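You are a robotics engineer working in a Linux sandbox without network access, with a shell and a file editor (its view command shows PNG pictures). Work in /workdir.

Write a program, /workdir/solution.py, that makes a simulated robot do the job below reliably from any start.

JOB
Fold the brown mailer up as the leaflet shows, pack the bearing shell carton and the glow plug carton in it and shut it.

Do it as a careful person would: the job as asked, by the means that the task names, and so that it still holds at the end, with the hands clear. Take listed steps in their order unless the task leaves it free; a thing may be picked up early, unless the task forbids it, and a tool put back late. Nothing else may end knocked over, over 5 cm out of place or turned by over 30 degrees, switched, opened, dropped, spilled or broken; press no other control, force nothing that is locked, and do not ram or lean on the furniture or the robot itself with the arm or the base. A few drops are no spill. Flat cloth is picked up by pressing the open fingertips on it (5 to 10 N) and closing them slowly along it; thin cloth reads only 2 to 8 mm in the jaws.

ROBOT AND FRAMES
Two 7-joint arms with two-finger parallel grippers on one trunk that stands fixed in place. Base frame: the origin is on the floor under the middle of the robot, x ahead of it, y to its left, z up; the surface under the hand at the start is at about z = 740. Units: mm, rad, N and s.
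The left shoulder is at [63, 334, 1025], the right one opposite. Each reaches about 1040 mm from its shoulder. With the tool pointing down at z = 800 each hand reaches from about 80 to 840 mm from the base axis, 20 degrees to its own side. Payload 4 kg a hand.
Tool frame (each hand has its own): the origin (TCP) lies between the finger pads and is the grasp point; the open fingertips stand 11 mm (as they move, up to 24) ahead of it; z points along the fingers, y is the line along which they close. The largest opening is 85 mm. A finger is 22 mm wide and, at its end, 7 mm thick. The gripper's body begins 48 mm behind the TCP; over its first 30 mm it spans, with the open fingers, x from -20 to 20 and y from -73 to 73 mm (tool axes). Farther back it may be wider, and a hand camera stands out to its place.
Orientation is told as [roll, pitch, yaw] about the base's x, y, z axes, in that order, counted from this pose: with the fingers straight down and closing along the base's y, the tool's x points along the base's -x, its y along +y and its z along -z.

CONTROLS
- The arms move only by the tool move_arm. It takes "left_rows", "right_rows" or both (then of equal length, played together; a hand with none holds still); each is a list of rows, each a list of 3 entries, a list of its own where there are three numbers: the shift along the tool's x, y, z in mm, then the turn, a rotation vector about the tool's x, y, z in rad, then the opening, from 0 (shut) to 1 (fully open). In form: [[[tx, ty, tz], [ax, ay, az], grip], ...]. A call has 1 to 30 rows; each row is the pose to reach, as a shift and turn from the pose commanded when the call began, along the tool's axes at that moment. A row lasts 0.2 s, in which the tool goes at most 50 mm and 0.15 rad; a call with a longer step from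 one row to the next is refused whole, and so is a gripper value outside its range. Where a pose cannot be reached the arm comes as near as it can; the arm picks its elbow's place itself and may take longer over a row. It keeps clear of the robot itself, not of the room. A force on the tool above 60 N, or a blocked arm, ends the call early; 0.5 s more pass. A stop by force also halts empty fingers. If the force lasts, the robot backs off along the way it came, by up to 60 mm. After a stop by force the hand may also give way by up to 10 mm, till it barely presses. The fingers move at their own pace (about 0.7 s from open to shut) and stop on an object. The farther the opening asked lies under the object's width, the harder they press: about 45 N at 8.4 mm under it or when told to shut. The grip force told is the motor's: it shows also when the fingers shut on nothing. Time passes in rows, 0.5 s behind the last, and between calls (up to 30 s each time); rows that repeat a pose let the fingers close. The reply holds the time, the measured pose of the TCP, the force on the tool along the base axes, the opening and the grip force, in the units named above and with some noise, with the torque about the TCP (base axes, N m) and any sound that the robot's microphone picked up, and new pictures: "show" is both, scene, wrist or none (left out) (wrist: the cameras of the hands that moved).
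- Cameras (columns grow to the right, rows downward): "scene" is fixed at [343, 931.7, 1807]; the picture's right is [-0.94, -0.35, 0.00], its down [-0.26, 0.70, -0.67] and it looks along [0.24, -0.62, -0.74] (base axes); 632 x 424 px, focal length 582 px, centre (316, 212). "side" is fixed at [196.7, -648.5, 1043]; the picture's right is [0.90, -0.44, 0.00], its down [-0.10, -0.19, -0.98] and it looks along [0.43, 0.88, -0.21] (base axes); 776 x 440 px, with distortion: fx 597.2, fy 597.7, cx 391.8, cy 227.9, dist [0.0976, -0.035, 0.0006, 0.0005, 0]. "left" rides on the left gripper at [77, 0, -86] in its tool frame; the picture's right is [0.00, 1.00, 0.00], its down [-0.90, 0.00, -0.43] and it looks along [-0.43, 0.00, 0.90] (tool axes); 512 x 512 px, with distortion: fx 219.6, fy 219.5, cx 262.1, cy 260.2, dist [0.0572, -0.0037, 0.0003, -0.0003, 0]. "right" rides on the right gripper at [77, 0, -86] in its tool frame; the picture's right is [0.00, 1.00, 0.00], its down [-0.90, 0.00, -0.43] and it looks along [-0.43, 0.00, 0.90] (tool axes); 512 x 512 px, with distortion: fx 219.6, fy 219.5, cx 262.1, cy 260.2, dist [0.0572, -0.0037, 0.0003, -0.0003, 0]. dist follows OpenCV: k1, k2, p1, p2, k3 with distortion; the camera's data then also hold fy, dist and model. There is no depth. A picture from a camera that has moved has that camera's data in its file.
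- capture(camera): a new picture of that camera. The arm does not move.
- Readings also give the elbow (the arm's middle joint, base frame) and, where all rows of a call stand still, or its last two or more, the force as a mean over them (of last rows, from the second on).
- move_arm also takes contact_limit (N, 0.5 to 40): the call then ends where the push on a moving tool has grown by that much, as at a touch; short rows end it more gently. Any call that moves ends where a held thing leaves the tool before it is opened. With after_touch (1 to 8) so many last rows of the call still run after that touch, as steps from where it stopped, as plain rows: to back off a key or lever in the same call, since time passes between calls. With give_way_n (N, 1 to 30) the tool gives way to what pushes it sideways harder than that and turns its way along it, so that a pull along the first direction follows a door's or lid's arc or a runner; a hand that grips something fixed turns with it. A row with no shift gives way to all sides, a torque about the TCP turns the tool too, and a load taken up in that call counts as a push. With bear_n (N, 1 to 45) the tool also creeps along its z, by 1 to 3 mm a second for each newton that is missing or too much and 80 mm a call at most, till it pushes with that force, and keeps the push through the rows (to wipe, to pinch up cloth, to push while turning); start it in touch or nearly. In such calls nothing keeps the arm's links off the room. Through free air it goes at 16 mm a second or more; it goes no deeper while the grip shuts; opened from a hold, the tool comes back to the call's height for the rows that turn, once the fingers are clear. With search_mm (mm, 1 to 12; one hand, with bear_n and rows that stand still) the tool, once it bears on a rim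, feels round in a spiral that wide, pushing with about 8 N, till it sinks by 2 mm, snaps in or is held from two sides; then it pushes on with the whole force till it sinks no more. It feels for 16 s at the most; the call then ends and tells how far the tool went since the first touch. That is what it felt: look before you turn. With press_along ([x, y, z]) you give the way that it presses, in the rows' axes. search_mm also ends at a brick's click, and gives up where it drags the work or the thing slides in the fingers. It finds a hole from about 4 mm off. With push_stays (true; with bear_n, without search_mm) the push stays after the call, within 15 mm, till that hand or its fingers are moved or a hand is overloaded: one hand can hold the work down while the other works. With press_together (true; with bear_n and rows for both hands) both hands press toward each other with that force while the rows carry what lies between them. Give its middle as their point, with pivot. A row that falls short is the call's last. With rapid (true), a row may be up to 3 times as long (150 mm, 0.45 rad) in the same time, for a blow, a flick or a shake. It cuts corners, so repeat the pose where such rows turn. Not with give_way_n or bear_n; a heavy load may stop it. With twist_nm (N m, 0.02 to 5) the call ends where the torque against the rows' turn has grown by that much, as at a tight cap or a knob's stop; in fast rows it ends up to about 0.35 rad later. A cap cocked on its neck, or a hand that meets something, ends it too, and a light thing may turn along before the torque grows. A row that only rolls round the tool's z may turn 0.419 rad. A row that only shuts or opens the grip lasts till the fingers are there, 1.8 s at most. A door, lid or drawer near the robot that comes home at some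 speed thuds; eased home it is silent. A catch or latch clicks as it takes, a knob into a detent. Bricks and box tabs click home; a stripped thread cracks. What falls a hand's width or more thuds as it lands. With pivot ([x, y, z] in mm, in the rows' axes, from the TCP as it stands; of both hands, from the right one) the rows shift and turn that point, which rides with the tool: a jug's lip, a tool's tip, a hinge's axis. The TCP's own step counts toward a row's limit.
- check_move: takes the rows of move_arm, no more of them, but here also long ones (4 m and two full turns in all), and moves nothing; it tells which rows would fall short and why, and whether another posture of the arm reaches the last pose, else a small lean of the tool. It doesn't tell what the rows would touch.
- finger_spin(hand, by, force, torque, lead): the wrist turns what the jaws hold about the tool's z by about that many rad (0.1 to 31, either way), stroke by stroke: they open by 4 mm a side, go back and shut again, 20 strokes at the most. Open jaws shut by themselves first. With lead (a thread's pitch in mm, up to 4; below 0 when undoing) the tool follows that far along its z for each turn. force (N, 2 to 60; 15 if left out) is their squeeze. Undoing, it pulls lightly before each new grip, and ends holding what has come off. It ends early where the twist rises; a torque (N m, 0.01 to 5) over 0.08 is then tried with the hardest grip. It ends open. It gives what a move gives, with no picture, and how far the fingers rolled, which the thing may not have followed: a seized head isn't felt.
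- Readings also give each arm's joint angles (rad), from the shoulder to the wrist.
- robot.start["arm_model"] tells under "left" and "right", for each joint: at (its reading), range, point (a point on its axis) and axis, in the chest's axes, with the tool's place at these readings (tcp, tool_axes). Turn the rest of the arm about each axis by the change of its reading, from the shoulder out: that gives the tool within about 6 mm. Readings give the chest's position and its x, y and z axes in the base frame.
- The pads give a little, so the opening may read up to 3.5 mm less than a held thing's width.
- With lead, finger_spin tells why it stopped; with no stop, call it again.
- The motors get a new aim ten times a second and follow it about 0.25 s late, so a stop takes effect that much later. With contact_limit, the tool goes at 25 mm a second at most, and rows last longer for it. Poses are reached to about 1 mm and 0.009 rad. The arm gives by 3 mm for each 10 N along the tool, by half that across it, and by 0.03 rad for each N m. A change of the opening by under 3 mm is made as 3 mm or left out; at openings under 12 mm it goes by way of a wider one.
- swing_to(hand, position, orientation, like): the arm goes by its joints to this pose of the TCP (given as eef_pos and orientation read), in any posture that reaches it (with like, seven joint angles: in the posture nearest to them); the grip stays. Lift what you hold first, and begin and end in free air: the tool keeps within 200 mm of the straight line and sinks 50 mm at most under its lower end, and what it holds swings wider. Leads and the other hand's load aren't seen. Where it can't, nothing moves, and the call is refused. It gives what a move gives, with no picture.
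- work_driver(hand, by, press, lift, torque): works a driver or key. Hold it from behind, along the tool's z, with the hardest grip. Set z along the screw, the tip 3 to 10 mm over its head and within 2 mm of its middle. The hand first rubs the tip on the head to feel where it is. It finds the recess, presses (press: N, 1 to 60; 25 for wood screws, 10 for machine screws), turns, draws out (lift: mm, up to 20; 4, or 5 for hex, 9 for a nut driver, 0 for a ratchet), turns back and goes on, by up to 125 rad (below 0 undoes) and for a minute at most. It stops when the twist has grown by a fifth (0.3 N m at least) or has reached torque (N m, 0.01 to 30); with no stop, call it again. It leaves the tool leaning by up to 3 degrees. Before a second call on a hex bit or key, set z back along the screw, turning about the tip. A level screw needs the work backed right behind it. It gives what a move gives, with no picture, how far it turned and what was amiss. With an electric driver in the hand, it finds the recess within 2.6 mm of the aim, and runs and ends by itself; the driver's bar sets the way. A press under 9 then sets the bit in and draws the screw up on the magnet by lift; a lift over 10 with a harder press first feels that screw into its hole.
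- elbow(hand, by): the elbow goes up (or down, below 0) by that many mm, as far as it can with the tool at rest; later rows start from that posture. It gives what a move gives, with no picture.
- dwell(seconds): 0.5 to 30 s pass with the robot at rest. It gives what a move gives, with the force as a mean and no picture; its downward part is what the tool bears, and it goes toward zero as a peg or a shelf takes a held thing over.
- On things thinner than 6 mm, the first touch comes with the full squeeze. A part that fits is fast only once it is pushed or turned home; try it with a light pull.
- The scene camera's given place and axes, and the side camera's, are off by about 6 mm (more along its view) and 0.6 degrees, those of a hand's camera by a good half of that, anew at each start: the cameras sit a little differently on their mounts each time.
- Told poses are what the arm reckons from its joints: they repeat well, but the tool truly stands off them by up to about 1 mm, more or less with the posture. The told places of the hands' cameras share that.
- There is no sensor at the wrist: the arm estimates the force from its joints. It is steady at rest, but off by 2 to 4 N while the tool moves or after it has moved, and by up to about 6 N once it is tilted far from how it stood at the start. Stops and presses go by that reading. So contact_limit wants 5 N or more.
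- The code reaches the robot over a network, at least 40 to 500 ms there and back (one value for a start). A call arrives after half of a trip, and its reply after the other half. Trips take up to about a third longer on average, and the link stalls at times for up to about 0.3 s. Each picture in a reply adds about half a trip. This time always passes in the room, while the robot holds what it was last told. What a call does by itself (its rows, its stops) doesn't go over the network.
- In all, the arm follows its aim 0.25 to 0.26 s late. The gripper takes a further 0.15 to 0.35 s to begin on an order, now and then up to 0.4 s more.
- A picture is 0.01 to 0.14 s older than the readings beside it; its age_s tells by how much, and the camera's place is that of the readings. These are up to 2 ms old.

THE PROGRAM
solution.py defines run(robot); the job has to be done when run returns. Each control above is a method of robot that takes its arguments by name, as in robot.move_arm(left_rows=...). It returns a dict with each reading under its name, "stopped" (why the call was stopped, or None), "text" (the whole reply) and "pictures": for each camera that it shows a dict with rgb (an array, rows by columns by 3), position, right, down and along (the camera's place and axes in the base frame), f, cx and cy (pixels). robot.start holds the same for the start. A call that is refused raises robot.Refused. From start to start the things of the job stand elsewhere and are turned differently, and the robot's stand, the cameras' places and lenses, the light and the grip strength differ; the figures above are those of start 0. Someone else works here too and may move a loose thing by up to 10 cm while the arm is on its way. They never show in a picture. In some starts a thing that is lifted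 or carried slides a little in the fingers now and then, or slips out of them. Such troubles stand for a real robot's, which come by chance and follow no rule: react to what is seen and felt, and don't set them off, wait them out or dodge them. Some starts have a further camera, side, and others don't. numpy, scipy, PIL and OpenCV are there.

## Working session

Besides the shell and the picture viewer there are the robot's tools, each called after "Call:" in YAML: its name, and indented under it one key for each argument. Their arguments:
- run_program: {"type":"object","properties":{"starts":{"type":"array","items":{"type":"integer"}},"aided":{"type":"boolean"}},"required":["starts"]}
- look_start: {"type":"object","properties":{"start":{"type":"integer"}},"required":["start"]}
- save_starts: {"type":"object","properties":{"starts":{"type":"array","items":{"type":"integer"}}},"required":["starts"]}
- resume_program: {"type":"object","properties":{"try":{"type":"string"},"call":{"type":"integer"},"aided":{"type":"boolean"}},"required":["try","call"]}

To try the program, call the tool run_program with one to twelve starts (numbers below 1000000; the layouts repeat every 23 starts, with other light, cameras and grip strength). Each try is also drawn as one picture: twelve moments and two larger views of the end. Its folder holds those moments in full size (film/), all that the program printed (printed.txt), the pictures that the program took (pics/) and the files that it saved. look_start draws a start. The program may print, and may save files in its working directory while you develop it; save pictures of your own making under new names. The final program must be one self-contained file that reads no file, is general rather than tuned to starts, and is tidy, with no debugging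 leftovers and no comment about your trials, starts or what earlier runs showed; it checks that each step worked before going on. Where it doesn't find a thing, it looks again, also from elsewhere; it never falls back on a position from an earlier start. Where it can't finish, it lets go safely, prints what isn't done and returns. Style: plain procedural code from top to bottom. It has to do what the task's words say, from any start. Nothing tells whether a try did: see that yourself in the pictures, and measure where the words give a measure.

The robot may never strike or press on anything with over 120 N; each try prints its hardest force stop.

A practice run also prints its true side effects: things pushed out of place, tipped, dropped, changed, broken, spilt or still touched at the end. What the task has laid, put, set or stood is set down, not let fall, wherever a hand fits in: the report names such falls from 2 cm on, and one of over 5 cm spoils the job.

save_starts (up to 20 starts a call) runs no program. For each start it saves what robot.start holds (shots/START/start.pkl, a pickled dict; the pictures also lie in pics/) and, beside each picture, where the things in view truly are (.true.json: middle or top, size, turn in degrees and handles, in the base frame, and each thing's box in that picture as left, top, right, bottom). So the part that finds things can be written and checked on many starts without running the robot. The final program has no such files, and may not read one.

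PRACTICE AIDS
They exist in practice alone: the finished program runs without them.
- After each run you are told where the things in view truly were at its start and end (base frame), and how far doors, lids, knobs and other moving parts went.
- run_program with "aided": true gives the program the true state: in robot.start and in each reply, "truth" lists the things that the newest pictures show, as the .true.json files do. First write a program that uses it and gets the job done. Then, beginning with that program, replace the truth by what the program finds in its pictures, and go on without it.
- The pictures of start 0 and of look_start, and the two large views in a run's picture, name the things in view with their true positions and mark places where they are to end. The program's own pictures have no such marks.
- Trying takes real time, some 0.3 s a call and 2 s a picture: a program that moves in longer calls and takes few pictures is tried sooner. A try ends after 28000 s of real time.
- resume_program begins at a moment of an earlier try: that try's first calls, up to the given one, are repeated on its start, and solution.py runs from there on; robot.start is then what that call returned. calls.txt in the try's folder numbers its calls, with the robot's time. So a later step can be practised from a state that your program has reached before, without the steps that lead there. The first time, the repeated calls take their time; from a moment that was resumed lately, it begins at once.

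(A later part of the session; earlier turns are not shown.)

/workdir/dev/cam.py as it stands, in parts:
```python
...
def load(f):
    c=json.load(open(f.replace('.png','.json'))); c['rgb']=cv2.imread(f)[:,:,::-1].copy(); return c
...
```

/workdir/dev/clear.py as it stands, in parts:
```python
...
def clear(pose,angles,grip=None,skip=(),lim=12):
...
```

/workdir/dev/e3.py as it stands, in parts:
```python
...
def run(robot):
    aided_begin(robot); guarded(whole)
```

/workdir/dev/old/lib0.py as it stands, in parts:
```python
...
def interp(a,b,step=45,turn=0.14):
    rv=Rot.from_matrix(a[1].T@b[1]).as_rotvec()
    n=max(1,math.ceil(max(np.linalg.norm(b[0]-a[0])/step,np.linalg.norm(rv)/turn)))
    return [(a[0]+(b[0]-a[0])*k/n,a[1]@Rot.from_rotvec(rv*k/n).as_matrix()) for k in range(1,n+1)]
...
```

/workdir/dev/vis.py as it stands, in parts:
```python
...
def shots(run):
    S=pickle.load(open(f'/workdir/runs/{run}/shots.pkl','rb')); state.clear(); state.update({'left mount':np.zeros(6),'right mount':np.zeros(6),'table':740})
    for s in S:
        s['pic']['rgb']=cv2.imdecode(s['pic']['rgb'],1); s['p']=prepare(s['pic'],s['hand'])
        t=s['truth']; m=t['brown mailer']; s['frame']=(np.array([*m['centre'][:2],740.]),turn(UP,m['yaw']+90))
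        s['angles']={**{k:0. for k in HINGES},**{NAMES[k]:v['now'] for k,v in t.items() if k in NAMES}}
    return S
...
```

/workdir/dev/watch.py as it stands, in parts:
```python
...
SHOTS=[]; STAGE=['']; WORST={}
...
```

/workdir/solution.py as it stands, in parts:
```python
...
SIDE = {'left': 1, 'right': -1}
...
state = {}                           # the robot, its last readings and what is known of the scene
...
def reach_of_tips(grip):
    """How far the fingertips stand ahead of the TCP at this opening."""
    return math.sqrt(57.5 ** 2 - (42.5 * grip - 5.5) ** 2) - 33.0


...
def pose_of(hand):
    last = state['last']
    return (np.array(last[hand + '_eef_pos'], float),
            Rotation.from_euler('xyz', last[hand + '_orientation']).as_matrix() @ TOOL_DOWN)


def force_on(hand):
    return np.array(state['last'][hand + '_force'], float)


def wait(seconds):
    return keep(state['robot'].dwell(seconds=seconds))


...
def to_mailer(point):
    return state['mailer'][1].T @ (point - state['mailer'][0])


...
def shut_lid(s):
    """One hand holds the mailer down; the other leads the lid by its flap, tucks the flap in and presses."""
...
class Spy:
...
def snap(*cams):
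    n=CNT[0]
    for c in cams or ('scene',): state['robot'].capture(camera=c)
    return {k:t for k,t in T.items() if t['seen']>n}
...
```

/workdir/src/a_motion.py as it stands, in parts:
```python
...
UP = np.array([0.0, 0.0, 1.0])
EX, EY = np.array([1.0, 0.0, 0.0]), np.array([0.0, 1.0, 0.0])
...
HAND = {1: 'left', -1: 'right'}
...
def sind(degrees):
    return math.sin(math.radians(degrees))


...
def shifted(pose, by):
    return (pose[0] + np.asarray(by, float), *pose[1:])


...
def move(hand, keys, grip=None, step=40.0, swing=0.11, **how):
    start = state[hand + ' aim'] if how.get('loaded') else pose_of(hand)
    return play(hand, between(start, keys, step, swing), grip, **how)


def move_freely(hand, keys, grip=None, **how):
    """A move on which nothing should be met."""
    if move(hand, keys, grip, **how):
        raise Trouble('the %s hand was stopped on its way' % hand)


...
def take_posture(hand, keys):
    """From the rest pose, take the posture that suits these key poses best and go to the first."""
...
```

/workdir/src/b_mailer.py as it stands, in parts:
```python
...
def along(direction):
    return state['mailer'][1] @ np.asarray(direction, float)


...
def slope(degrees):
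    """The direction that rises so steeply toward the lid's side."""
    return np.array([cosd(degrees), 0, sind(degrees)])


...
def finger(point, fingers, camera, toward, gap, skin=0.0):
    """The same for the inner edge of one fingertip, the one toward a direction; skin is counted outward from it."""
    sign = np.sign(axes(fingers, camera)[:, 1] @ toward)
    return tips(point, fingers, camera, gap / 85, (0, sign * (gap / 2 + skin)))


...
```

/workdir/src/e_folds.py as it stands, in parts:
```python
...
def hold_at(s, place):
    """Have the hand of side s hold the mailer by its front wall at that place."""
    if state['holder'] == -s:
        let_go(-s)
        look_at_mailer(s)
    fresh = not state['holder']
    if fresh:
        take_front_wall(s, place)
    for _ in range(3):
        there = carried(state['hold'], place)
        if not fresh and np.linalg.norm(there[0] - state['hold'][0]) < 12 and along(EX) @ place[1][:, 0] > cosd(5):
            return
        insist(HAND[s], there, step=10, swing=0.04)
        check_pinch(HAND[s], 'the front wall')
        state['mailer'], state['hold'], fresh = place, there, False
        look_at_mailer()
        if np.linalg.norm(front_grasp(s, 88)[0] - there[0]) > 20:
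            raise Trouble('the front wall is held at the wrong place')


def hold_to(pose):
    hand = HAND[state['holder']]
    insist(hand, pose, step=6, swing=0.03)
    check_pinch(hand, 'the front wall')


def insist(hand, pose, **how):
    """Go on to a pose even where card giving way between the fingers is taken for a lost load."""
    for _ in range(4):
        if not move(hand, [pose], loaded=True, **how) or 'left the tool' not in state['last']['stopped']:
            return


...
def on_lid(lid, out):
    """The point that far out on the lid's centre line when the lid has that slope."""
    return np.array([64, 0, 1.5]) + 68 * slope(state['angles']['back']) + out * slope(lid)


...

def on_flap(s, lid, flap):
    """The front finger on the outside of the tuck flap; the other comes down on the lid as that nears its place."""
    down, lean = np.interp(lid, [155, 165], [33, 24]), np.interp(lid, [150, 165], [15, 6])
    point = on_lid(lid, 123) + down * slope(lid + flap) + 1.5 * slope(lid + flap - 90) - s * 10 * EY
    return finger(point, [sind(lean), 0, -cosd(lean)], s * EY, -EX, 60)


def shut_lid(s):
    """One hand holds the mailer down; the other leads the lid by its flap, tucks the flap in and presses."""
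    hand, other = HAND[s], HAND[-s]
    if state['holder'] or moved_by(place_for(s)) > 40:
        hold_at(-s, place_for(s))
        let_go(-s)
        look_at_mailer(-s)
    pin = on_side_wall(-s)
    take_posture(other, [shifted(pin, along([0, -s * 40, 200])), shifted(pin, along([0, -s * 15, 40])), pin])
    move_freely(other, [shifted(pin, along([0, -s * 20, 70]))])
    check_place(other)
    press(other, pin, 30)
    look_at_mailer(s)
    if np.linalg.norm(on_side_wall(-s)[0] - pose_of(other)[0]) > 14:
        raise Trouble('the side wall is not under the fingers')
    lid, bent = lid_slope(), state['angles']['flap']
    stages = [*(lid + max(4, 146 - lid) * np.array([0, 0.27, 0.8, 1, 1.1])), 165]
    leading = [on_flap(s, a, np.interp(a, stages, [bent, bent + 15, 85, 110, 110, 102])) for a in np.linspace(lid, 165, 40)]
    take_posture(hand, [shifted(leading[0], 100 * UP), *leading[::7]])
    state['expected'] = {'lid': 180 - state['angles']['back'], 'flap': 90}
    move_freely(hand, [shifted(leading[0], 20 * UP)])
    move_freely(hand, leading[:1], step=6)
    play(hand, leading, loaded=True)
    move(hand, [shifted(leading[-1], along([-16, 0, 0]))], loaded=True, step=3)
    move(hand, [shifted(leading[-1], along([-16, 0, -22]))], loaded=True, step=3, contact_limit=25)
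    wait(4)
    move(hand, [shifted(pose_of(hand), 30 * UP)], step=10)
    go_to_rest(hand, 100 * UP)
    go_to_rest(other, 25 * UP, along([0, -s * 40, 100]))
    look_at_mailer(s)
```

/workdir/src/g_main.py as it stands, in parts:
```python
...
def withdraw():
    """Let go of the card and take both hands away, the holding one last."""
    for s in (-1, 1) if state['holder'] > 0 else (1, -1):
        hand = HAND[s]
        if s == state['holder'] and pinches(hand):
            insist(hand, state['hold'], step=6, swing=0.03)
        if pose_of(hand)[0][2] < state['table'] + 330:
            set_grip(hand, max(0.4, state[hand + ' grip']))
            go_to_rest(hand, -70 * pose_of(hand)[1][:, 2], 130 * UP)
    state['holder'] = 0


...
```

```bash
cd /workdir && for s in 0 3 13 20 12; do n=$(grep 'BEGIN shut_lid' runs/043_start$s/log.txt | head -1 | awk '{print $4}'); echo "== $s $n"; ./lg 043_start$s $n $((n+60)) | grep -A7 'left: 30'; grep -E '^(FIT|STEP)' runs/043_start$s/log.txt | tail -4; done; python - <<'P'
import pickle
for s in (0,3,13,20,18):
    S=pickle.load(open(f'/workdir/runs/043_start{s}/shots.pkl','rb'))
    for i,x in enumerate(S):
        if x['stage'].startswith('shut_lid') and x['kind']=='picture_from':
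            b=x['believed']['angles']; t=x['truth']
            print(s,i,{k:round(b[k],1) for k in('front','back','lid','flap')},{k:(round(t[k]['now'],1),t[k]['fresh']) for k in ('front wall','back wall','lid','tuck flap','left lid wing','right lid wing')})
P
```

```text
== 0 480
#508 left: 30 l tip [-20.3, -10.2, 115.1] F [-2.8, -2.1, 4.1] gap 60.8
#509 left: 10 l tip [-28.6, -11.1, 84.7] F [-1.2, -0.2, 9.8] gap 61.6
#510 left: 6 stopped in row 5 (left hand): the held thing left the tool; the commanded pose is now the measured one l tip [-37.4, -10.2, 82.4] F [4.7, -0.1, 4.3] gap 60.5
#511 left: 9, contact_limit: 25 l tip [-43.3, -10.0, 64.4] F [2.3, 1.3, 15.3] gap 61.2
#512 dwell seconds: 4 l tip [-43.3, -10.0, 64.4] F [2.7, 1.3, 14.9] gap 61.2 r tip [-1.0, -104.5, 67.4] F [-1.7, -2.0, 31.5] gap 86.8
#513 left: 3 l tip [-44.7, -10.0, 88.5] F [1.1, 0.1, 2.2] gap 60.5
#514 left: 4 l tip [-44.7, -9.4, 188.9] F [0.0, -1.2, 0.6] gap 60.5
#515 left: 10 l tip [-113.7, 302.0, 364.3] F [-0.5, -1.4, 3.5] gap 60.5
FIT 45 check_place err [0.8, -1.9, -0.4] sup [0.59, 0.01] moved 5 
FIT 46 picture_from err [1.1, -1.9, -0.3] sup [0.79, 0.0] moved 5 
FIT 47 picture_from err [2.1, -2.7, 0.0] sup [0.92, 0.0] moved 2 fl83/89
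STEP shut_lid 1 #524 ba=91 li=91 fl=89 |468 -25 -14
== 3 481
#509 left: 30 l tip [-20.5, -10.5, 114.8] F [-0.7, -1.4, 5.8] gap 60.4
#510 left: 10 l tip [-29.4, -10.6, 83.7] F [-4.5, 0.2, 7.8] gap 61.2
#511 left: 6 stopped in row 4 (left hand): the held thing left the tool; the commanded pose is now the measured one l tip [-37.6, -9.7, 81.0] F [2.7, -0.2, 4.6] gap 60.4
#512 left: 8, contact_limit: 25 l tip [-43.9, -10.1, 63.6] F [1.1, 0.8, 12.5] gap 61.2
#513 dwell seconds: 4 l tip [-43.9, -10.1, 63.6] F [1.2, 0.7, 12.2] gap 61.2 r tip [-1.7, -105.8, 67.4] F [-1.8, -4.3, 31.0] gap 86.8
#514 left: 3 l tip [-44.9, -10.2, 88.4] F [-0.8, 0.0, 1.9] gap 59.7
#515 left: 4 l tip [-44.7, -9.4, 188.7] F [-1.1, -0.8, 1.0] gap 59.7
#516 left: 10 l tip [-113.7, 298.4, 364.3] F [-1.0, -1.6, 2.2] gap 59.7
FIT 45 check_place err [-0.1, -0.8, 0.0] sup [0.68, 0.0] moved 4 
FIT 46 picture_from err [0.3, 0.7, -0.0] sup [0.78, 0.0] moved 3 
FIT 47 picture_from err [0.5, -0.4, 0.4] sup [0.95, 0.0] moved 2 fl81/89
STEP shut_lid 1 #525 li=91 wR=92 fl=89 |472 -26 -14
== 13 482
#510 left: 30 l tip [-21.4, -10.7, 115.2] F [-2.0, -0.4, 3.8] gap 60.8
#511 left: 10 l tip [-29.5, -10.2, 81.9] F [-1.3, 0.1, 3.5] gap 60.4
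#512 left: 6 l tip [-46.2, -10.5, 81.6] F [0.2, -2.9, 2.0] gap 60.4
#513 left: 8, contact_limit: 25 l tip [-43.2, -10.5, 64.0] F [-0.1, 0.5, 10.9] gap 61.6
#514 dwell seconds: 4 l tip [-43.3, -10.5, 64.0] F [-0.4, 0.5, 10.5] gap 61.6 r tip [-0.7, -106.6, 67.3] F [-1.6, -4.6, 30.8] gap 86.8
#515 left: 3 l tip [-46.0, -12.5, 89.2] F [-0.9, -0.9, 1.5] gap 60.4
#516 left: 4 l tip [-45.9, -12.2, 188.9] F [-0.4, -1.7, 0.7] gap 60.4
#517 left: 10 l tip [-75.7, 305.8, 365.6] F [-0.9, -1.4, 0.8] gap 60.4
FIT 45 check_place err [-1.3, -3.8, -0.2] sup [0.61, 0.0] moved 6 
FIT 46 picture_from err [-0.6, -0.4, -0.2] sup [0.79, 0.0] moved 3 
FIT 47 picture_from err [-0.0, -0.2, 0.1] sup [0.95, 0.0] moved 2 
STEP shut_lid 1 #526 li=91 fl=88 |431 -24 -14
== 20 462
#490 left: 30 l tip [-21.4, -10.6, 114.4] F [-3.2, 4.4, 3.4] gap 60.7
#491 left: 10 l tip [-31.2, -11.2, 82.8] F [-3.1, 1.8, 7.0] gap 60.0
#492 left: 6 l tip [-46.0, -10.5, 81.2] F [-0.6, 2.8, 3.6] gap 58.9
#493 left: 8, contact_limit: 25 l tip [-43.4, -10.7, 63.2] F [0.9, 3.3, 9.7] gap 60.0
#494 dwell seconds: 4 l tip [-43.6, -10.6, 63.3] F [0.7, 3.1, 9.9] gap 60.0 r tip [-2.9, -104.4, 66.9] F [-1.5, -2.0, 29.6] gap 86.7
#495 left: 3 l tip [-45.7, -11.0, 88.1] F [-0.1, 2.1, 0.6] gap 58.4
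#496 left: 4 l tip [-46.0, -10.9, 187.7] F [0.2, 2.2, 2.5] gap 58.4
#497 left: 10 l tip [-114.2, 299.9, 363.8] F [0.7, 0.4, 0.8] gap 58.9
FIT 43 check_place err [-1.3, -3.3, 0.1] sup [0.59, 0.0] moved 5 
FIT 44 picture_from err [0.3, -2.6, 0.2] sup [0.77, 0.0] moved 5 
FIT 45 picture_from err [1.1, -2.2, 0.6] sup [0.93, 0.0] moved 2 fl82/88
STEP shut_lid 1 #506 li=91 fl=88 |471 -24 -14
== 12 561
#589 left: 30 hardest press of base, trunk or arm so far: 65 N l tip [-19.9, -10.0, 113.6] F [-2.0, -0.6, 2.5] gap 60.1
#590 left: 10 hardest press of base, trunk or arm so far: 65 N l tip [-29.2, -10.0, 83.8] F [-5.7, -0.9, 8.1] gap 61.1
#591 left: 6 hardest press of base, trunk or arm so far: 65 N|stopped in row 3 (left hand): the held thing left the tool; the commanded pose is now th l tip [-34.4, -8.7, 81.8] F [-1.2, -1.4, 0.7] gap 59.6
#592 left: 9, contact_limit: 25 hardest press of base, trunk or arm so far: 65 N l tip [-42.2, -10.0, 64.1] F [-1.2, 3.6, 11.9] gap 60.5
#593 dwell seconds: 4 hardest press of base, trunk or arm so far: 65 N l tip [-42.2, -10.1, 64.1] F [-0.9, 3.6, 11.4] gap 60.5 r tip [-0.8, -105.6, 67.3] F [-2.4, -2.3, 29.6] gap 87.1
#594 left: 3 hardest press of base, trunk or arm so far: 65 N l tip [-43.8, -10.4, 88.0] F [-2.1, -0.7, -1.1] gap 59.6
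#595 left: 4 hardest press of base, trunk or arm so far: 65 N l tip [-44.3, -10.6, 187.7] F [-0.8, -1.0, 0.4] gap 59.6
#596 left: 10 hardest press of base, trunk or arm so far: 65 N l tip [-76.2, 307.7, 364.3] F [-0.6, -0.1, 0.2] gap 59.6
FIT 52 check_place err [1.3, -2.3, -0.3] sup [0.67, 0.0] moved 5 
FIT 53 picture_from err [0.6, -1.1, -0.3] sup [0.89, 0.0] moved 3 
FIT 54 picture_from err [1.7, -0.4, 0.0] sup [0.95, 0.0] moved 2 li84/91
STEP shut_lid 1 #605 li=91 wR=92 fl=89 |430 -25 -14
0 44 {'front': np.float64(89.0), 'back': np.float64(90.8), 'lid': np.float64(2.5), 'flap': np.float64(57.3)} {'front wall': (89.0, True), 'back wall': (90.4, True), 'lid': (2.5, True), 'tuck flap': (56.4, True), 'left lid wing': (94.8, True), 'right lid wing': (93.9, True)}
0 46 {'front': np.float64(90.8), 'back': np.float64(89.6), 'lid': np.float64(3.5), 'flap': np.float64(57.1)} {'front wall': (89.3, True), 'back wall': (90.4, True), 'lid': (2.5, True), 'tuck flap': (56.4, True), 'left lid wing': (94.8, True), 'right lid wing': (93.9, True)}
0 47 {'front': np.float64(89.8), 'back': np.float64(91.0), 'lid': np.float64(2.1), 'flap': np.float64(57.4)} {'front wall': (89.2, True), 'back wall': (91.1, True), 'lid': (91.0, True), 'tuck flap': (88.6, True), 'left lid wing': (94.7, True), 'right lid wing': (91.8, True)}
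3 44 {'front': np.float64(89.2), 'back': np.float64(91.1), 'lid': np.float64(0.5), 'flap': np.float64(57.1)} {'front wall': (89.1, True), 'back wall': (90.5, True), 'lid': (0.6, True), 'tuck flap': (56.4, True), 'left lid wing': (92.9, True), 'right lid wing': (94.4, True)}
3 46 {'front': np.float64(90.8), 'back': np.float64(89.8), 'lid': np.float64(1.6), 'flap': np.float64(57.0)} {'front wall': (89.3, True), 'back wall': (90.5, True), 'lid': (0.6, True), 'tuck flap': (56.4, True), 'left lid wing': (92.9, False), 'right lid wing': (94.4, True)}
3 47 {'front': np.float64(90.3), 'back': np.float64(91.1), 'lid': np.float64(0.4), 'flap': np.float64(57.7)} {'front wall': (89.2, True), 'back wall': (91.1, True), 'lid': (91.0, True), 'tuck flap': (88.6, True), 'left lid wing': (92.8, True), 'right lid wing': (91.8, True)}
13 44 {'front': np.float64(89.7), 'back': np.float64(91.3), 'lid': np.float64(1.0), 'flap': np.float64(57.6)} {'front wall': (89.1, True), 'back wall': (90.6, True), 'lid': (1.1, True), 'tuck flap': (56.1, True), 'left lid wing': (89.6, True), 'right lid wing': (92.9, True)}
13 46 {'front': np.float64(91.1), 'back': np.float64(89.9), 'lid': np.float64(1.9), 'flap': np.float64(56.4)} {'front wall': (89.3, True), 'back wall': (90.6, True), 'lid': (1.1, True), 'tuck flap': (56.1, True), 'left lid wing': (89.6, False), 'right lid wing': (92.9, True)}
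13 47 {'front': np.float64(90.6), 'back': np.float64(91.4), 'lid': np.float64(0.3), 'flap': np.float64(57.8)} {'front wall': (89.3, True), 'back wall': (91.0, True), 'lid': (91.1, True), 'tuck flap': (88.5, True), 'left lid wing': (89.6, True), 'right lid wing': (90.9, True)}
20 42 {'front': np.float64(89.1), 'back': np.float64(91.3), 'lid': np.float64(1.3), 'flap': np.float64(56.9)} {'front wall': (89.1, True), 'back wall': (90.7, True), 'lid': (1.1, True), 'tuck flap': (56.2, True), 'left lid wing': (93.4, True), 'right lid wing': (93.7, True)}
20 44 {'front': np.float64(91.2), 'back': np.float64(89.7), 'lid': np.float64(2.5), 'flap': np.float64(57.0)} {'front wall': (89.3, True), 'back wall': (90.7, True), 'lid': (1.1, True), 'tuck flap': (56.2, True), 'left lid wing': (93.4, True), 'right lid wing': (93.7, True)}
20 45 {'front': np.float64(90.1), 'back': np.float64(91.4), 'lid': np.float64(0.8), 'flap': np.float64(58.1)} {'front wall': (89.4, True), 'back wall': (90.9, True), 'lid': (91.2, True), 'tuck flap': (88.4, True), 'left lid wing': (93.4, True), 'right lid wing': (91.5, True)}
18 44 {'front': np.float64(88.5), 'back': np.float64(91.3), 'lid': np.float64(0.8), 'flap': np.float64(57.2)} {'front wall': (89.1, True), 'back wall': (90.7, True), 'lid': (1.1, True), 'tuck flap': (56.2, True), 'left lid wing': (93.8, True), 'right lid wing': (95.1, True)}
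18 46 {'front': np.float64(90.4), 'back': np.float64(89.9), 'lid': np.float64(2.0), 'flap': np.float64(56.9)} {'front wall': (89.4, True), 'back wall': (90.7, True), 'lid': (1.1, True), 'tuck flap': (56.2, True), 'left lid wing': (93.8, False), 'right lid wing': (95.1, True)}
18 47 {'front': np.float64(89.8), 'back': np.float64(91.4), 'lid': np.float64(0.3), 'flap': np.float64(57.6)} {'front wall': (89.3, True), 'back wall': (91.0, True), 'lid': (35.7, True), 'tuck flap': (60.0, True), 'left lid wing': (93.8, True), 'right lid wing': (95.2, True)}
18 49 {'front': np.float64(89.0), 'back': np.float64(92.3), 'lid': np.float64(35.2), 'flap': np.float64(58.2)} {'front wall': (89.3, True), 'back wall': (90.9, True), 'lid': (35.7, True), 'tuck flap': (60.0, True), 'left lid wing': (93.8, True), 'right lid wing': (95.2, True)}
18 50 {'front': np.float64(89.1), 'back': np.float64(92.2), 'lid': np.float64(34.9), 'flap': np.float64(56.9)} {'front wall': (89.4, True), 'back wall': (91.0, True), 'lid': (37.0, True), 'tuck flap': (60.9, True), 'left lid wing': (93.8, True), 'right lid wing': (95.2, True)}
18 52 {'front': np.float64(88.8), 'back': np.float64(92.2), 'lid': np.float64(36.6), 'flap': np.float64(58.9)} {'front wall': (89.4, True), 'back wall': (90.9, True), 'lid': (37.0, True), 'tuck flap': (60.9, True), 'left lid wing': (93.8, True), 'right lid wing': (95.2, True)}
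18 53 {'front': np.float64(89.1), 'back': np.float64(92.1), 'lid': np.float64(36.2), 'flap': np.float64(58.4)} {'front wall': (89.3, True), 'back wall': (90.9, True), 'lid': (36.4, True), 'tuck flap': (61.0, True), 'left lid wing': (93.7, True), 'right lid wing': (95.2, True)}
18 55 {'front': np.float64(89.1), 'back': np.float64(92.0), 'lid': np.float64(36.0), 'flap': np.float64(59.2)} {'front wall': (89.4, True), 'back wall': (90.9, True), 'lid': (36.4, True), 'tuck flap': (61.0, True), 'left lid wing': (93.7, True), 'right lid wing': (95.2, True)}
18 56 {'front': np.float64(89.2), 'back': np.float64(92.1), 'lid': np.float64(35.6), 'flap': np.float64(58.3)} {'front wall': (89.4, True), 'back wall': (91.0, True), 'lid': (37.8, True), 'tuck flap': (61.2, True), 'left lid wing': (93.7, True), 'right lid wing': (95.2, True)}
```

```bash
cd /workdir && sed -n '1,5p' runs/043_start18/calls.txt | cut -c1-150; grep -n -E '^#(485|486|487|509|510|513) ' runs/043_start18/log.txt | cut -c1-100; sed -n '520,555p' runs/043_start18/calls.txt | cut -c1-110; cat dev/clear.py; ls runs | tail -15
```

```text
1 13.3 s swing_to
2 15.2 s move_arm
3 16.6 s dwell
4 17.0 s capture
5 19.0 s move_arm
1094:#485 move_arm t=1443.8 {'left_rows': 5} 
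1097:#486 capture t=None {'camera': 'scene'} taken
1100:#487 move_arm t=1451.0 {'right_rows': 5} 
1149:#509 move_arm t=1503.9 {'left_rows': 5} 
1152:#510 swing_to t=1518.2 {'hand': 'left', 'like': [-0.9, 0.2, -1.2, 1.53, 0.2, 1.28, -1.62]} 
1159:#513 move_arm t=1525.8 {'left_rows': 4} 
520 1548.2 s move_arm
521 1551.0 s move_arm
522 1552.2 s move_arm
523 1554.0 s move_arm
524 1556.2 s move_arm
525 1567.6 s swing_to
526 1570.2 s move_arm
527 1571.7 s dwell
528 1572.0 s capture
529 1574.9 s move_arm
530 1578.6 s capture
531 1580.1 s swing_to
532 1582.0 s move_arm
533 1583.7 s move_arm
534 1585.1 s dwell
535 1585.5 s capture
536 1588.4 s move_arm
537 1590.3 s move_arm
538 1592.6 s move_arm
539 1594.5 s move_arm
540 1595.8 s swing_to
541 1597.5 s move_arm
542 1599.0 s dwell
543 1599.4 s capture
544 1601.6 s move_arm
545 1615.1 s swing_to
546 1618.5 s move_arm
547 1619.8 s move_arm
548 1622.3 s move_arm
549 1629.2 s move_arm
550 1632.1 s move_arm
551 1634.5 s move_arm
552 1637.2 s move_arm
553 1642.1 s dwell
554 1643.6 s move_arm
555 1645.3 s move_arm
def boxpts(x,y,d,st=4):
    g=[np.linspace(a,b,max(2,int(abs(b-a)/st)+1)) for a,b in (x,y,d)]
    P=np.stack(np.meshgrid(*g),-1).reshape(-1,3); e=sum((P[:,i]==g[i][0])|(P[:,i]==g[i][-1]) for i in range(3)); return P[e>0]
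def gripper(grip):
    w=42.5*grip; tip=reach_of_tips(grip); out={}
    for s in (1,-1):
        P=np.vstack([boxpts((-11,11),(w,w+np.interp(d,[0,38,54],[7,13,25])),(tip-d-2,tip-d),3) for d in range(0,38,2)]); P[:,1]*=s; out['pad%+d'%s]=P
        K=[]
        for d in range(38,100,3):
            z=tip-d; o=np.interp(z,[-76,-65+25*grip,tip-54,tip-38],[61+12*grip,61+12*grip,min(73,w+25),w+13]); 
            K.append(boxpts((-20,20) if d>50 else (-13,13),(w if z>-48 else 0,o),(z-1,z)))
        P=np.vstack(K); P[:,1]*=s; out['knuckle%+d'%s]=P
    a=np.linspace(0,6.3,60); out['body']=np.vstack([np.c_[45*np.cos(a),45*np.sin(a),a*0+z] for z in range(-80,-300,-5)]+[np.c_[30*np.cos(a),30*np.sin(a),a*0-78]])
    out['box']=boxpts((-52,-20),(-25,25),(-150,-80)); out['cam']=boxpts((45,97),(-17,17),(-118,-72)); out['module']=boxpts((30,75),(-48,48),(-190,-150))
    return out
def clear(pose,angles,grip=None,skip=(),lim=12):
    grip=pose[2] if len(pose)>2 else grip or 0; pl=fold(angles); res=[]
    for part,P in gripper(grip).items():
        Q=(P@pose[1].T+pose[0]-state['mailer'][0])@state['mailer'][1]
        if Q[:,2].min()<(24 if 'pad' not in part else 2): res.append((Q[:,2].min(),part,'table'))
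        for name,(par,pt,ax,ol) in PANELS.items():
            R,t=pl[name]; L=(Q-t)@R; L=L[np.abs(L[:,2]-1.5)<lim+2]
            if not len(L): continue
            o=np.array(ol,float); a=o; b=np.roll(o,-1,0); e=b-a; v=L[:,None,:2]-a
            tt=np.clip((v*e).sum(2)/(e*e).sum(1),0,1); dd=np.linalg.norm(v-tt[...,None]*e,axis=2).min(1)
            cr=((a[:,1]>L[:,None,1])!=(b[:,1]>L[:,None,1]))&(L[:,None,0]<a[:,0]+(L[:,None,1]-a[:,1])*e[:,0]/(e[:,1]+1e-9))
            dd[cr.sum(1)%2==1]=0; d=np.hypot(dd,np.maximum(0,np.abs(L[:,2]-1.5)-1.5)).min()
            if d<lim: res.append((d,part,name if isinstance(name,str) else name[0]+'%+d'%name[1]))
    return ' '.join(f'{p}/{n}={d:.0f}' for d,p,n in sorted(res,key=lambda r:r[0]) if not any(k in n for k in skip))
040_start14
041_start1
041_start12
041_start14
041_start18
042_start0
042_start3
043_start0
043_start1
043_start12
043_start13
043_start18
043_start20
043_start3
043_start6
```

```bash
cd /workdir && cat dev/e3.py; cat > rs <<'E'
#!/bin/bash
# rs run N files...: solution.py that takes up the saved state of step N, then runs `trial(robot)` of the files
cd /workdir; r=$1; n=$2; shift; shift
python - "$r" "$n" > /tmp/st.py <<'P'
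import sys,base64,zlib
print('import base64,zlib,pickle\nSAVED=pickle.loads(zlib.decompress(base64.b64decode(%r)))'%base64.b64encode(zlib.compress(open(f'/workdir/runs/{sys.argv[1]}/state_{sys.argv[2]}.pkl','rb').read())))
print('''def run(robot):
    state.clear(); state.update(SAVED); state['robot']=Spy(robot); state['last']=robot.start; wait(0.5)
    for h in SIDE: state[h+' aim']=pose_of(h)
    try: trial(state['robot'])
    except Exception: print(traceback.format_exc()[-900:])
    pickle.dump(SHOTS,open('shots.pkl','wb'))
''')
P
./mk dev/watch.py /tmp/st.py "$@"
E
chmod +x rs
cat > dev/e4.py <<'E'
_play=play
def play(hand,poses,*a,**k):
    if len(poses)==40:
        for i in range(0,40,3):
            _play(hand,poses[i:i+3],*a,**k); t=snap('side' if 'side' in state['robot'].start.get('pictures',{}) else 'scene'); t=snap('scene')
            m=T['brown mailer']; tp=to_mailer(pose_of(hand)[0]+pose_of(hand)[1][:,2]*reach_of_tips(60/85))
            print(i,'lid %.1f flap %.1f back %.1f wings %.0f %.0f'%(T['lid']['now'],T['tuck flap']['now'],T['back wall']['now'],T['left lid wing']['now'],T['right lid wing']['now']),tp.round(),(state['mailer'][1].T@force_on(hand)).round(),np.round(m['centre'][:2],1),round(m['yaw']+90,1))
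        return
    return _play(hand,poses,*a,**k)
def trial(robot):
    shut_lid(1); print({k:T[k]['now'] for k in('lid','tuck flap')})
E
./rs 043_start18 486 dev/e4.py
```

```text
def whole():
    edge=layout(); state['ahead']=380 if edge<250 else min(515,max(430,edge+70))
    STAGE[0]='survey'; aided_survey()
    for name,s in zip(CARTONS,(-1,1)):
        spot=(max(edge+100,min(edge+150,480)),s*450)
        if s*state[name]['centre'][1]<430: step('aside',set_aside,name,spot,look=False)
    step('front',fold_front_wall)
    step('back',fold_back_wall)
    for s in (1,-1):
        step('bear',fold_ear,1,s); step('fear',fold_ear,-1,s)
    step('sideR',fold_side,-1); step('sideL',fold_side,1)
    hold_at(-1,(np.array([state['ahead'],0,740.]),turn(UP,0))); let_go(-1); look_at_mailer()
    for name in CARTONS: step('pack',pack,name)
    step('flap',crease_flap,-1); step('wingR',fold_wing,-1); step('wingL',fold_wing,1)
    step('shut',shut_lid,1); look_at_mailer(-1)
def run(robot):
    aided_begin(robot); guarded(whole)
ok
```

Call:
resume_program:
  try: "043_start18"
  call: 485
  aided: true

```text
start 18: the program ran to its end; ended at 1604 s after 85 calls; force stops 1, the hardest at 60 N; side effects: none; picture: runs/044_start18/film.png
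truly, at the start (base frame, mm): brown mailer middle [610.0, 66.0, 741.0], turned -104.0 degrees; bearing shell carton middle [649.0, -337.0, 750.0], turned 25.0 degrees; brown mailer inside top [614.0, 65.0, 743.0], turned -104.0 degrees; glow plug carton middle [542.0, 367.0, 751.0], turned 15.0 degrees; brown mailer right inner wall middle [560.0, -139.0, 741.0], turned to 0.0 degrees (shut 90.0, open 0.0); brown mailer right wall top middle [569.0, -104.0, 741.0], turned to 0.0 degrees (shut 90.0, open 0.0); brown mailer right outer wall middle [578.0, -67.0, 741.0], turned to 0.0 degrees (shut 90.0, open 0.0); brown mailer right front ear middle [486.0, -36.0, 741.0], turned to -0.0 degrees (shut 90.0, open 0.0); brown mailer left front ear middle [547.0, 214.0, 741.0], turned to -0.0 degrees (shut 90.0, open 0.0); brown mailer right back ear middle [674.0, -82.0, 741.0], turned to 0.0 degrees (shut 90.0, open 0.0); brown mailer front wall middle [515.0, 89.0, 741.0], turned to 0.0 degrees (shut 90.0, open 0.0); brown mailer left outer wall middle [643.0, 200.0, 741.0], turned to 0.0 degrees (shut 90.0, open 0.0); brown mailer left wall top middle [652.0, 236.0, 741.0], turned to 0.0 degrees (shut 90.0, open 0.0); brown mailer left inner wall middle [660.0, 272.0, 741.0], turned to 0.0 degrees (shut 90.0, open 0.0); brown mailer right lid wing middle [772.0, -94.0, 741.0], turned to 0.0 degrees (shut 90.0, open 0.0); brown mailer back wall middle [706.0, 43.0, 741.0], turned to -0.0 degrees (shut 90.0, open 0.0)
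truly, at the end (base frame, mm): brown mailer middle [511.0, -22.0, 741.0], turned -102.0 degrees; bearing shell carton middle [510.0, -49.0, 753.0], turned -12.0 degrees; brown mailer inside top [515.0, -23.0, 743.0], turned -102.0 degrees; glow plug carton middle [523.0, 22.0, 754.0], turned -11.0 degrees; brown mailer tuck flap middle [467.0, -13.0, 902.0], turned to 61.8 degrees (shut 90.0, open 0.0); brown mailer right lid wing middle [496.0, -112.0, 843.0], turned to 92.4 degrees (shut 90.0, open 0.0); brown mailer right wall top middle [490.0, -120.0, 810.0], turned to 84.6 degrees (shut 90.0, open 0.0); brown mailer lid middle [534.0, -27.0, 858.0], turned to 37.5 degrees (shut 90.0, open 0.0); brown mailer left lid wing middle [533.0, 65.0, 843.0], turned to 94.9 degrees (shut 90.0, open 0.0); brown mailer right front ear middle [456.0, -113.0, 774.0], turned to 89.6 degrees (shut 90.0, open 0.0); brown mailer right outer wall middle [490.0, -124.0, 776.0], turned to 89.6 degrees (shut 90.0, open 0.0); brown mailer right inner wall middle [491.0, -117.0, 777.0], turned to 94.8 degrees (shut 90.0, open 0.0); brown mailer right back ear middle [524.0, -127.0, 774.0], turned to 89.6 degrees (shut 90.0, open 0.0); brown mailer left wall top middle [531.0, 76.0, 810.0], turned to 80.5 degrees (shut 90.0, open 0.0); brown mailer front wall middle [448.0, -9.0, 775.0], turned to 89.5 degrees (shut 90.0, open 0.0); brown mailer left front ear middle [497.0, 83.0, 774.0], turned to 89.6 degrees (shut 90.0, open 0.0)
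truly, parts that move: brown mailer right inner wall turns from 90 (shut) to 0 (open) degrees: 0 at the start, 0 to 120 on the way, 94.8 at the end; brown mailer right wall top turns from 90 (shut) to 0 (open) degrees: 0 at the start, 0 to 86.1 on the way, 84.6 at the end; brown mailer right outer wall turns from 90 (shut) to 0 (open) degrees: 0 at the start, -0.2 to 90.4 on the way, 89.6 at the end; brown mailer right front ear turns from 90 (shut) to 0 (open) degrees: -0 at the start, -20.7 to 143.5 on the way, 89.6 at the end; brown mailer left front ear turns from 90 (shut) to 0 (open) degrees: -0 at the start, -20.7 to 142.8 on the way, 89.6 at the end; brown mailer right back ear turns from 90 (shut) to 0 (open) degrees: 0 at the start, -9.3 to 144 on the way, 89.6 at the end; brown mailer front wall turns from 90 (shut) to 0 (open) degrees: 0 at the start, 0 to 144 on the way, 89.5 at the end; brown mailer left outer wall turns from 90 (shut) to 0 (open) degrees: 0 at the start, -0.9 to 90.4 on the way, 89.7 at the end
0 lid 7.7 flap 60.6 back 90.7 wings 95 94 [ 50.  -9. 215.] [ 0. -1. -1.] [514. -24.] -14.0
3 lid 12.9 flap 64.0 back 91.0 wings 95 94 [ 36. -10. 208.] [-0. -1. -0.] [514. -24.] -14.0
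6 lid 18.1 flap 69.6 back 91.1 wings 95 94 [ 23.  -9. 198.] [-1. -1.  0.] [514. -24.] -14.0
9 lid 20.7 flap 75.5 back 91.1 wings 95 94 [ 11.  -9. 190.] [-1. -0.  1.] [514. -24.] -14.0
12 lid 21.0 flap 83.4 back 91.1 wings 95 94 [  2.  -9. 181.] [-0. -1.  1.] [514. -24.] -14.0
15 lid 21.1 flap 91.2 back 91.1 wings 95 94 [ -8.  -9. 170.] [-2. -1.  2.] [514. -24.] -14.0
18 lid 25.4 flap 92.5 back 91.1 wings 95 92 [-13.  -9. 161.] [1. 0. 6.] [514. -24.] -14.0
21 lid 33.2 flap 92.3 back 91.1 wings 95 92 [-22.  -9. 147.] [-1.  0.  5.] [514. -24.] -14.0
24 lid 39.5 flap 99.1 back 91.1 wings 95 92 [-23.  -9. 130.] [-2.  1.  4.] [514. -24.] -14.0
27 lid 45.3 flap 105.8 back 91.1 wings 95 92 [-22.  -9. 116.] [-3.  1.  4.] [514. -24.] -14.0
30 lid 52.6 flap 105.1 back 91.1 wings 95 92 [-24. -10. 105.] [-3. -0.  4.] [514. -24.] -14.0
33 lid 60.4 flap 101.1 back 91.1 wings 95 92 [-27. -10.  97.] [-4. -3.  7.] [514. -24.] -14.0
36 lid 60.5 flap 101.0 back 91.1 wings 95 92 [-26. -10.  96.] [-4.  1. 20.] [514. -24.] -14.0
39 lid 60.5 flap 101.0 back 91.1 wings 95 92 [-25. -10.  96.] [-4.  2. 22.] [514. -24.] -14.0
{'lid': 37.5, 'tuck flap': 61.8}
```

```bash
cd /workdir && grep -h 'left the tool' runs/043_start*/log.txt | grep '^#' | sed -E 's/^#[0-9]+ move_arm t=[0-9.]+ //' | cut -c1-75 | sed -E 's/row [0-9]+/row N/' | sort | uniq -c | sort -rn | head -20
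python - <<'P'
import re
p='/workdir/src/e_folds.py'; s=open(p).read()
s=s.replace('''def insist(hand, pose, **how):
    """Go on to a pose even where card giving way between the fingers is taken for a lost load."""
    for _ in range(4):
        if not move(hand, [pose], loaded=True, **how) or 'left the tool' not in state['last']['stopped']:
            return
''','''def insist(hand, poses, **how):
    """Go on along the poses even where card giving way between the fingers is taken for a lost load."""
    for _ in range(5):
        if not move(hand, poses, loaded=True, **how) or 'left the tool' not in state['last']['stopped']:
            return
        poses = poses[np.argmin([np.linalg.norm(pose[0] - pose_of(hand)[0]) for pose in poses]):]
''')
s=s.replace("insist(HAND[s], there,","insist(HAND[s], [there],").replace("insist(hand, pose, step=6","insist(hand, [pose], step=6")
s=re.sub(r"insist\(hand, (astride_side\(s, -?\d+\)),",r"insist(hand, [\1],",s)
a=s.index('def on_flap'); b=s.index('def shut_lid')
s=s[:a]+'''def on_flap(s, lid, flap, down):
    """The front finger on the tuck flap, at most that far down it; the other finger bears on the lid."""
    down = min(down, (46 * sind(lid - 15) - 2) / sind(flap))
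    point = on_lid(lid, 123) + down * slope(lid + flap) + 1.5 * slope(lid + flap - 90) - s * 10 * EY
    return finger(point, -slope(105), s * EY, -EX, 46)


def on_shut_lid(s, z):
    """The rear finger on the lid at that height, the other in front of the front wall."""
    return finger([-27, -s * 10, z], -slope(105), s * EY, EX, 46)


'''+s[b:]
a=s.index("    stages = [*(lid + max"); b=s.index("    wait(4)\n    move(hand, [shifted(pose_of(hand), 30 * UP)]")
s=s[:a]+'''    stages = [*(lid + max(4, 144 - lid) * np.array([0, 0.4, 0.8, 1])), max(153, lid + 5), max(160, lid + 6)]
    leading = [on_flap(s, a, np.interp(a, stages, [bent, bent + 20, 98, 116, 116, 108]), 33 + (a - lid) / 2)
               for a in np.linspace(lid, stages[-1], 36)]
    take_posture(hand, [shifted(leading[0], 100 * UP), *leading[::7], on_shut_lid(s, 66)])
    state['expected'] = {'lid': 180 - state['angles']['back'], 'flap': 90}
    move_freely(hand, [shifted(leading[0], 20 * UP)])
    move_freely(hand, leading[:1], step=6)
    insist(hand, [*leading, on_shut_lid(s, 94)], step=7)
    insist(hand, [on_shut_lid(s, 66)], step=3, contact_limit=25)
'''+s[b:]
open(p,'w').write(s)
p='/workdir/src/g_main.py'; s=open(p).read()
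s=s.replace("insist(hand, state['hold'],","insist(hand, [state['hold']],"); open(p,'w').write(s)
P
grep -n 'insist(' src/*.py
cat > dev/e4.py <<'E'
ERR=-3
_insist=insist
def show(i,hand):
    snap('scene'); m=T['brown mailer']; tp=to_mailer(pose_of(hand)[0]+pose_of(hand)[1][:,2]*reach_of_tips(46/85)); a=T['lid']['now']+T['back wall']['now']; f=T['tuck flap']['now']
    tip=np.array([63,0,69.5])+123*slope(a)+59.5*slope(a+f)
    print(i,'a %.0f f %.0f tip %.0f %.0f'%(a,f,tip[0],tip[2]),tp.round()[::2],(state['mailer'][1].T@force_on(hand)).round()[::2])
def insist(hand,poses,**k):
    if len(poses)>30 or 'contact_limit' in k:
        poses=[shifted(p,along([ERR,0,0])) for p in poses]
        for i,j in ((0,8),(8,16),(16,22),(22,28),(28,31),(31,33),(33,36),(36,37)):
            if poses[i:j]: _insist(hand,poses[i:j],**k); show(j,hand)
        return
    return _insist(hand,poses,**k)
def trial(robot):
    shut_lid(1); wait(30); snap('scene'); print({k:T[k]['now'] for k in('lid','tuck flap')})
E
./rs 043_start18 486 dev/e4.py
```

```text
      4 {'left_rows': 6} stopped in row N (left hand): the held thing left the tool
      4 {'left_rows': 5} stopped in row N (left hand): the held thing left the tool
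      3 {'right_rows': 1} stopped in row N (right hand): the held thing left the to
      2 {'right_rows': 13} stopped in row N (right hand): the held thing left the t
      2 {'right_rows': 13} stopped in row N (right hand): the held thing left the 
      2 {'right_rows': 12} stopped in row N (right hand): the held thing left the t
      2 {'left_rows': 13} stopped in row N (left hand): the held thing left the too
      2 {'left_rows': 12} stopped in row N (left hand): the held thing left the to
      1 {'right_rows': 5} stopped in row N (right hand): the held thing left the to
      1 {'right_rows': 1} hardest press of base, trunk or arm so far: 65 N|stopped 
      1 {'left_rows': 6} hardest press of base, trunk or arm so far: 65 N|stopped i
      1 {'left_rows': 3} stopped in row N (left hand): the held thing left the tool
src/e_folds.py:79:        insist(HAND[s], [there], step=10, swing=0.04)
src/e_folds.py:89:    insist(hand, [pose], step=6, swing=0.03)
src/e_folds.py:93:def insist(hand, poses, **how):
src/e_folds.py:311:    insist(hand, [astride_side(s, 26)], step=5, swing=0.04)
src/e_folds.py:314:        insist(hand, [astride_side(s, -3)], step=2.5)
src/e_folds.py:320:        insist(hand, [astride_side(s, 20)], step=5)
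src/e_folds.py:436:    insist(hand, [*leading, on_shut_lid(s, 94)], step=7)
src/e_folds.py:437:    insist(hand, [on_shut_lid(s, 66)], step=3, contact_limit=25)
src/g_main.py:10:            insist(hand, [state['hold']], step=6, swing=0.03)
ok
```

Call:
resume_program:
  try: "043_start18"
  call: 485
  aided: true

```text
start 18: the program ran to its end; ended at 1619 s after 64 calls; force stops 0; side effects: none; picture: runs/045_start18/film.png
truly, at the start (base frame, mm): brown mailer middle [610.0, 66.0, 741.0], turned -104.0 degrees; bearing shell carton middle [649.0, -337.0, 750.0], turned 25.0 degrees; brown mailer inside top [614.0, 65.0, 743.0], turned -104.0 degrees; glow plug carton middle [542.0, 367.0, 751.0], turned 15.0 degrees; brown mailer right inner wall middle [560.0, -139.0, 741.0], turned to 0.0 degrees (shut 90.0, open 0.0); brown mailer right wall top middle [569.0, -104.0, 741.0], turned to 0.0 degrees (shut 90.0, open 0.0); brown mailer right outer wall middle [578.0, -67.0, 741.0], turned to 0.0 degrees (shut 90.0, open 0.0); brown mailer right front ear middle [486.0, -36.0, 741.0], turned to -0.0 degrees (shut 90.0, open 0.0); brown mailer left front ear middle [547.0, 214.0, 741.0], turned to -0.0 degrees (shut 90.0, open 0.0); brown mailer right back ear middle [674.0, -82.0, 741.0], turned to 0.0 degrees (shut 90.0, open 0.0); brown mailer front wall middle [515.0, 89.0, 741.0], turned to 0.0 degrees (shut 90.0, open 0.0); brown mailer left outer wall middle [643.0, 200.0, 741.0], turned to 0.0 degrees (shut 90.0, open 0.0); brown mailer left wall top middle [652.0, 236.0, 741.0], turned to 0.0 degrees (shut 90.0, open 0.0); brown mailer left inner wall middle [660.0, 272.0, 741.0], turned to 0.0 degrees (shut 90.0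, open 0.0); brown mailer right lid wing middle [772.0, -94.0, 741.0], turned to 0.0 degrees (shut 90.0, open 0.0); brown mailer back wall middle [706.0, 43.0, 741.0], turned to -0.0 degrees (shut 90.0, open 0.0)
truly, at the end (base frame, mm): brown mailer middle [509.0, -21.0, 741.0], turned -101.0 degrees; bearing shell carton middle [509.0, -48.0, 753.0], turned -11.0 degrees; glow plug carton middle [521.0, 24.0, 754.0], turned -10.0 degrees; brown mailer tuck flap middle [463.0, -12.0, 899.0], turned to 59.1 degrees (shut 90.0, open 0.0); brown mailer right lid wing middle [496.0, -110.0, 841.0], turned to 93.8 degrees (shut 90.0, open 0.0); brown mailer right wall top middle [490.0, -119.0, 810.0], turned to 84.6 degrees (shut 90.0, open 0.0); brown mailer lid middle [532.0, -25.0, 857.0], turned to 40.2 degrees (shut 90.0, open 0.0); brown mailer left lid wing middle [530.0, 67.0, 841.0], turned to 94.9 degrees (shut 90.0, open 0.0); brown mailer right outer wall middle [490.0, -123.0, 776.0], turned to 89.6 degrees (shut 90.0, open 0.0); brown mailer right inner wall middle [491.0, -116.0, 777.0], turned to 94.8 degrees (shut 90.0, open 0.0); brown mailer left wall top middle [528.0, 77.0, 810.0], turned to 80.5 degrees (shut 90.0, open 0.0); brown mailer front wall middle [446.0, -9.0, 775.0], turned to 89.3 degrees (shut 90.0, open 0.0); brown mailer left front ear middle [493.0, 84.0, 775.0], turned to 89.6 degrees (shut 90.0, open 0.0); brown mailer back wall middle [572.0, -33.0, 776.0], turned to 90.2 degrees (shut 90.0, open 0.0); brown mailer left inner wall middle [528.0, 74.0, 777.0], turned to 98.8 degrees (shut 90.0, open 0.0); brown mailer left outer wall middle [529.0, 81.0, 776.0], turned to 89.7 degrees (shut 90.0, open 0.0)
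truly, parts that move: brown mailer right inner wall turns from 90 (shut) to 0 (open) degrees: 0 at the start, 0 to 94.8 on the way, 94.8 at the end; brown mailer right wall top turns from 90 (shut) to 0 (open) degrees: 0 at the start, 0 to 84.6 on the way, 84.6 at the end; brown mailer right outer wall turns from 90 (shut) to 0 (open) degrees: 0 at the start, 0 to 90.4 on the way, 89.6 at the end; brown mailer right front ear turns from 90 (shut) to 0 (open) degrees: -0 at the start, -0 to 90 on the way, 89.6 at the end; brown mailer left front ear turns from 90 (shut) to 0 (open) degrees: -0 at the start, -0 to 89.6 on the way, 89.6 at the end; brown mailer right back ear turns from 90 (shut) to 0 (open) degrees: 0 at the start, 0 to 0 on the way, 0 at the end; brown mailer front wall turns from 90 (shut) to 0 (open) degrees: 0 at the start, 0 to 89.4 on the way, 89.3 at the end; brown mailer left outer wall turns from 90 (shut) to 0 (open) degrees: 0 at the start, 0 to 89.7 on the way, 89.7 at the end
8 a 111 f 64 tip -40 190 [  9. 198.] [0. 0.]
16 a 116 f 83 tip -48 160 [-19. 173.] [-2. 14.]
22 a 138 f 83 tip -73 114 [-31. 138.] [-3.  4.]
28 a 147 f 100 tip -63 83 [-31. 111.] [-7.  4.]
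31 a 150 f 99 tip -65 75 [-33. 103.] [-6.  3.]
33 a 152 f 98 tip -66 71 [-35.  98.] [-6.  4.]
36 a 152 f 100 tip -64 71 [-37.  96.] [-2.  8.]
37 a 152 f 99 tip -65 71 [-46.  96.] [ 9. 10.]
8 a 152 f 97 tip -67 71 [-46.  75.] [ 7. 26.]
{'lid': 40.2, 'tuck flap': 59.1}
```

```bash
cd /workdir && python - <<'P'
p='/workdir/src/e_folds.py'; s=open(p).read()
s=s.replace("(46 * sind(lid - 15) - 2)","(50 * sind(lid - 15) - 2)").replace("-EX, 46)","-EX, 50)").replace("finger([-27, -s * 10, z], -slope(105), s * EY, EX, 46)","finger([-24, -s * 10, z], -slope(105), s * EY, EX, 50)")
s=s.replace("[bent, bent + 20, 98, 116, 116, 108]","[bent, bent + 20, 104, 128, 128, 116]")
open(p,'w').write(s)
P
sed -i 's#46/85#50/85#' dev/e4.py; ./rs 043_start18 486 dev/e4.py
```

```text
ok
```

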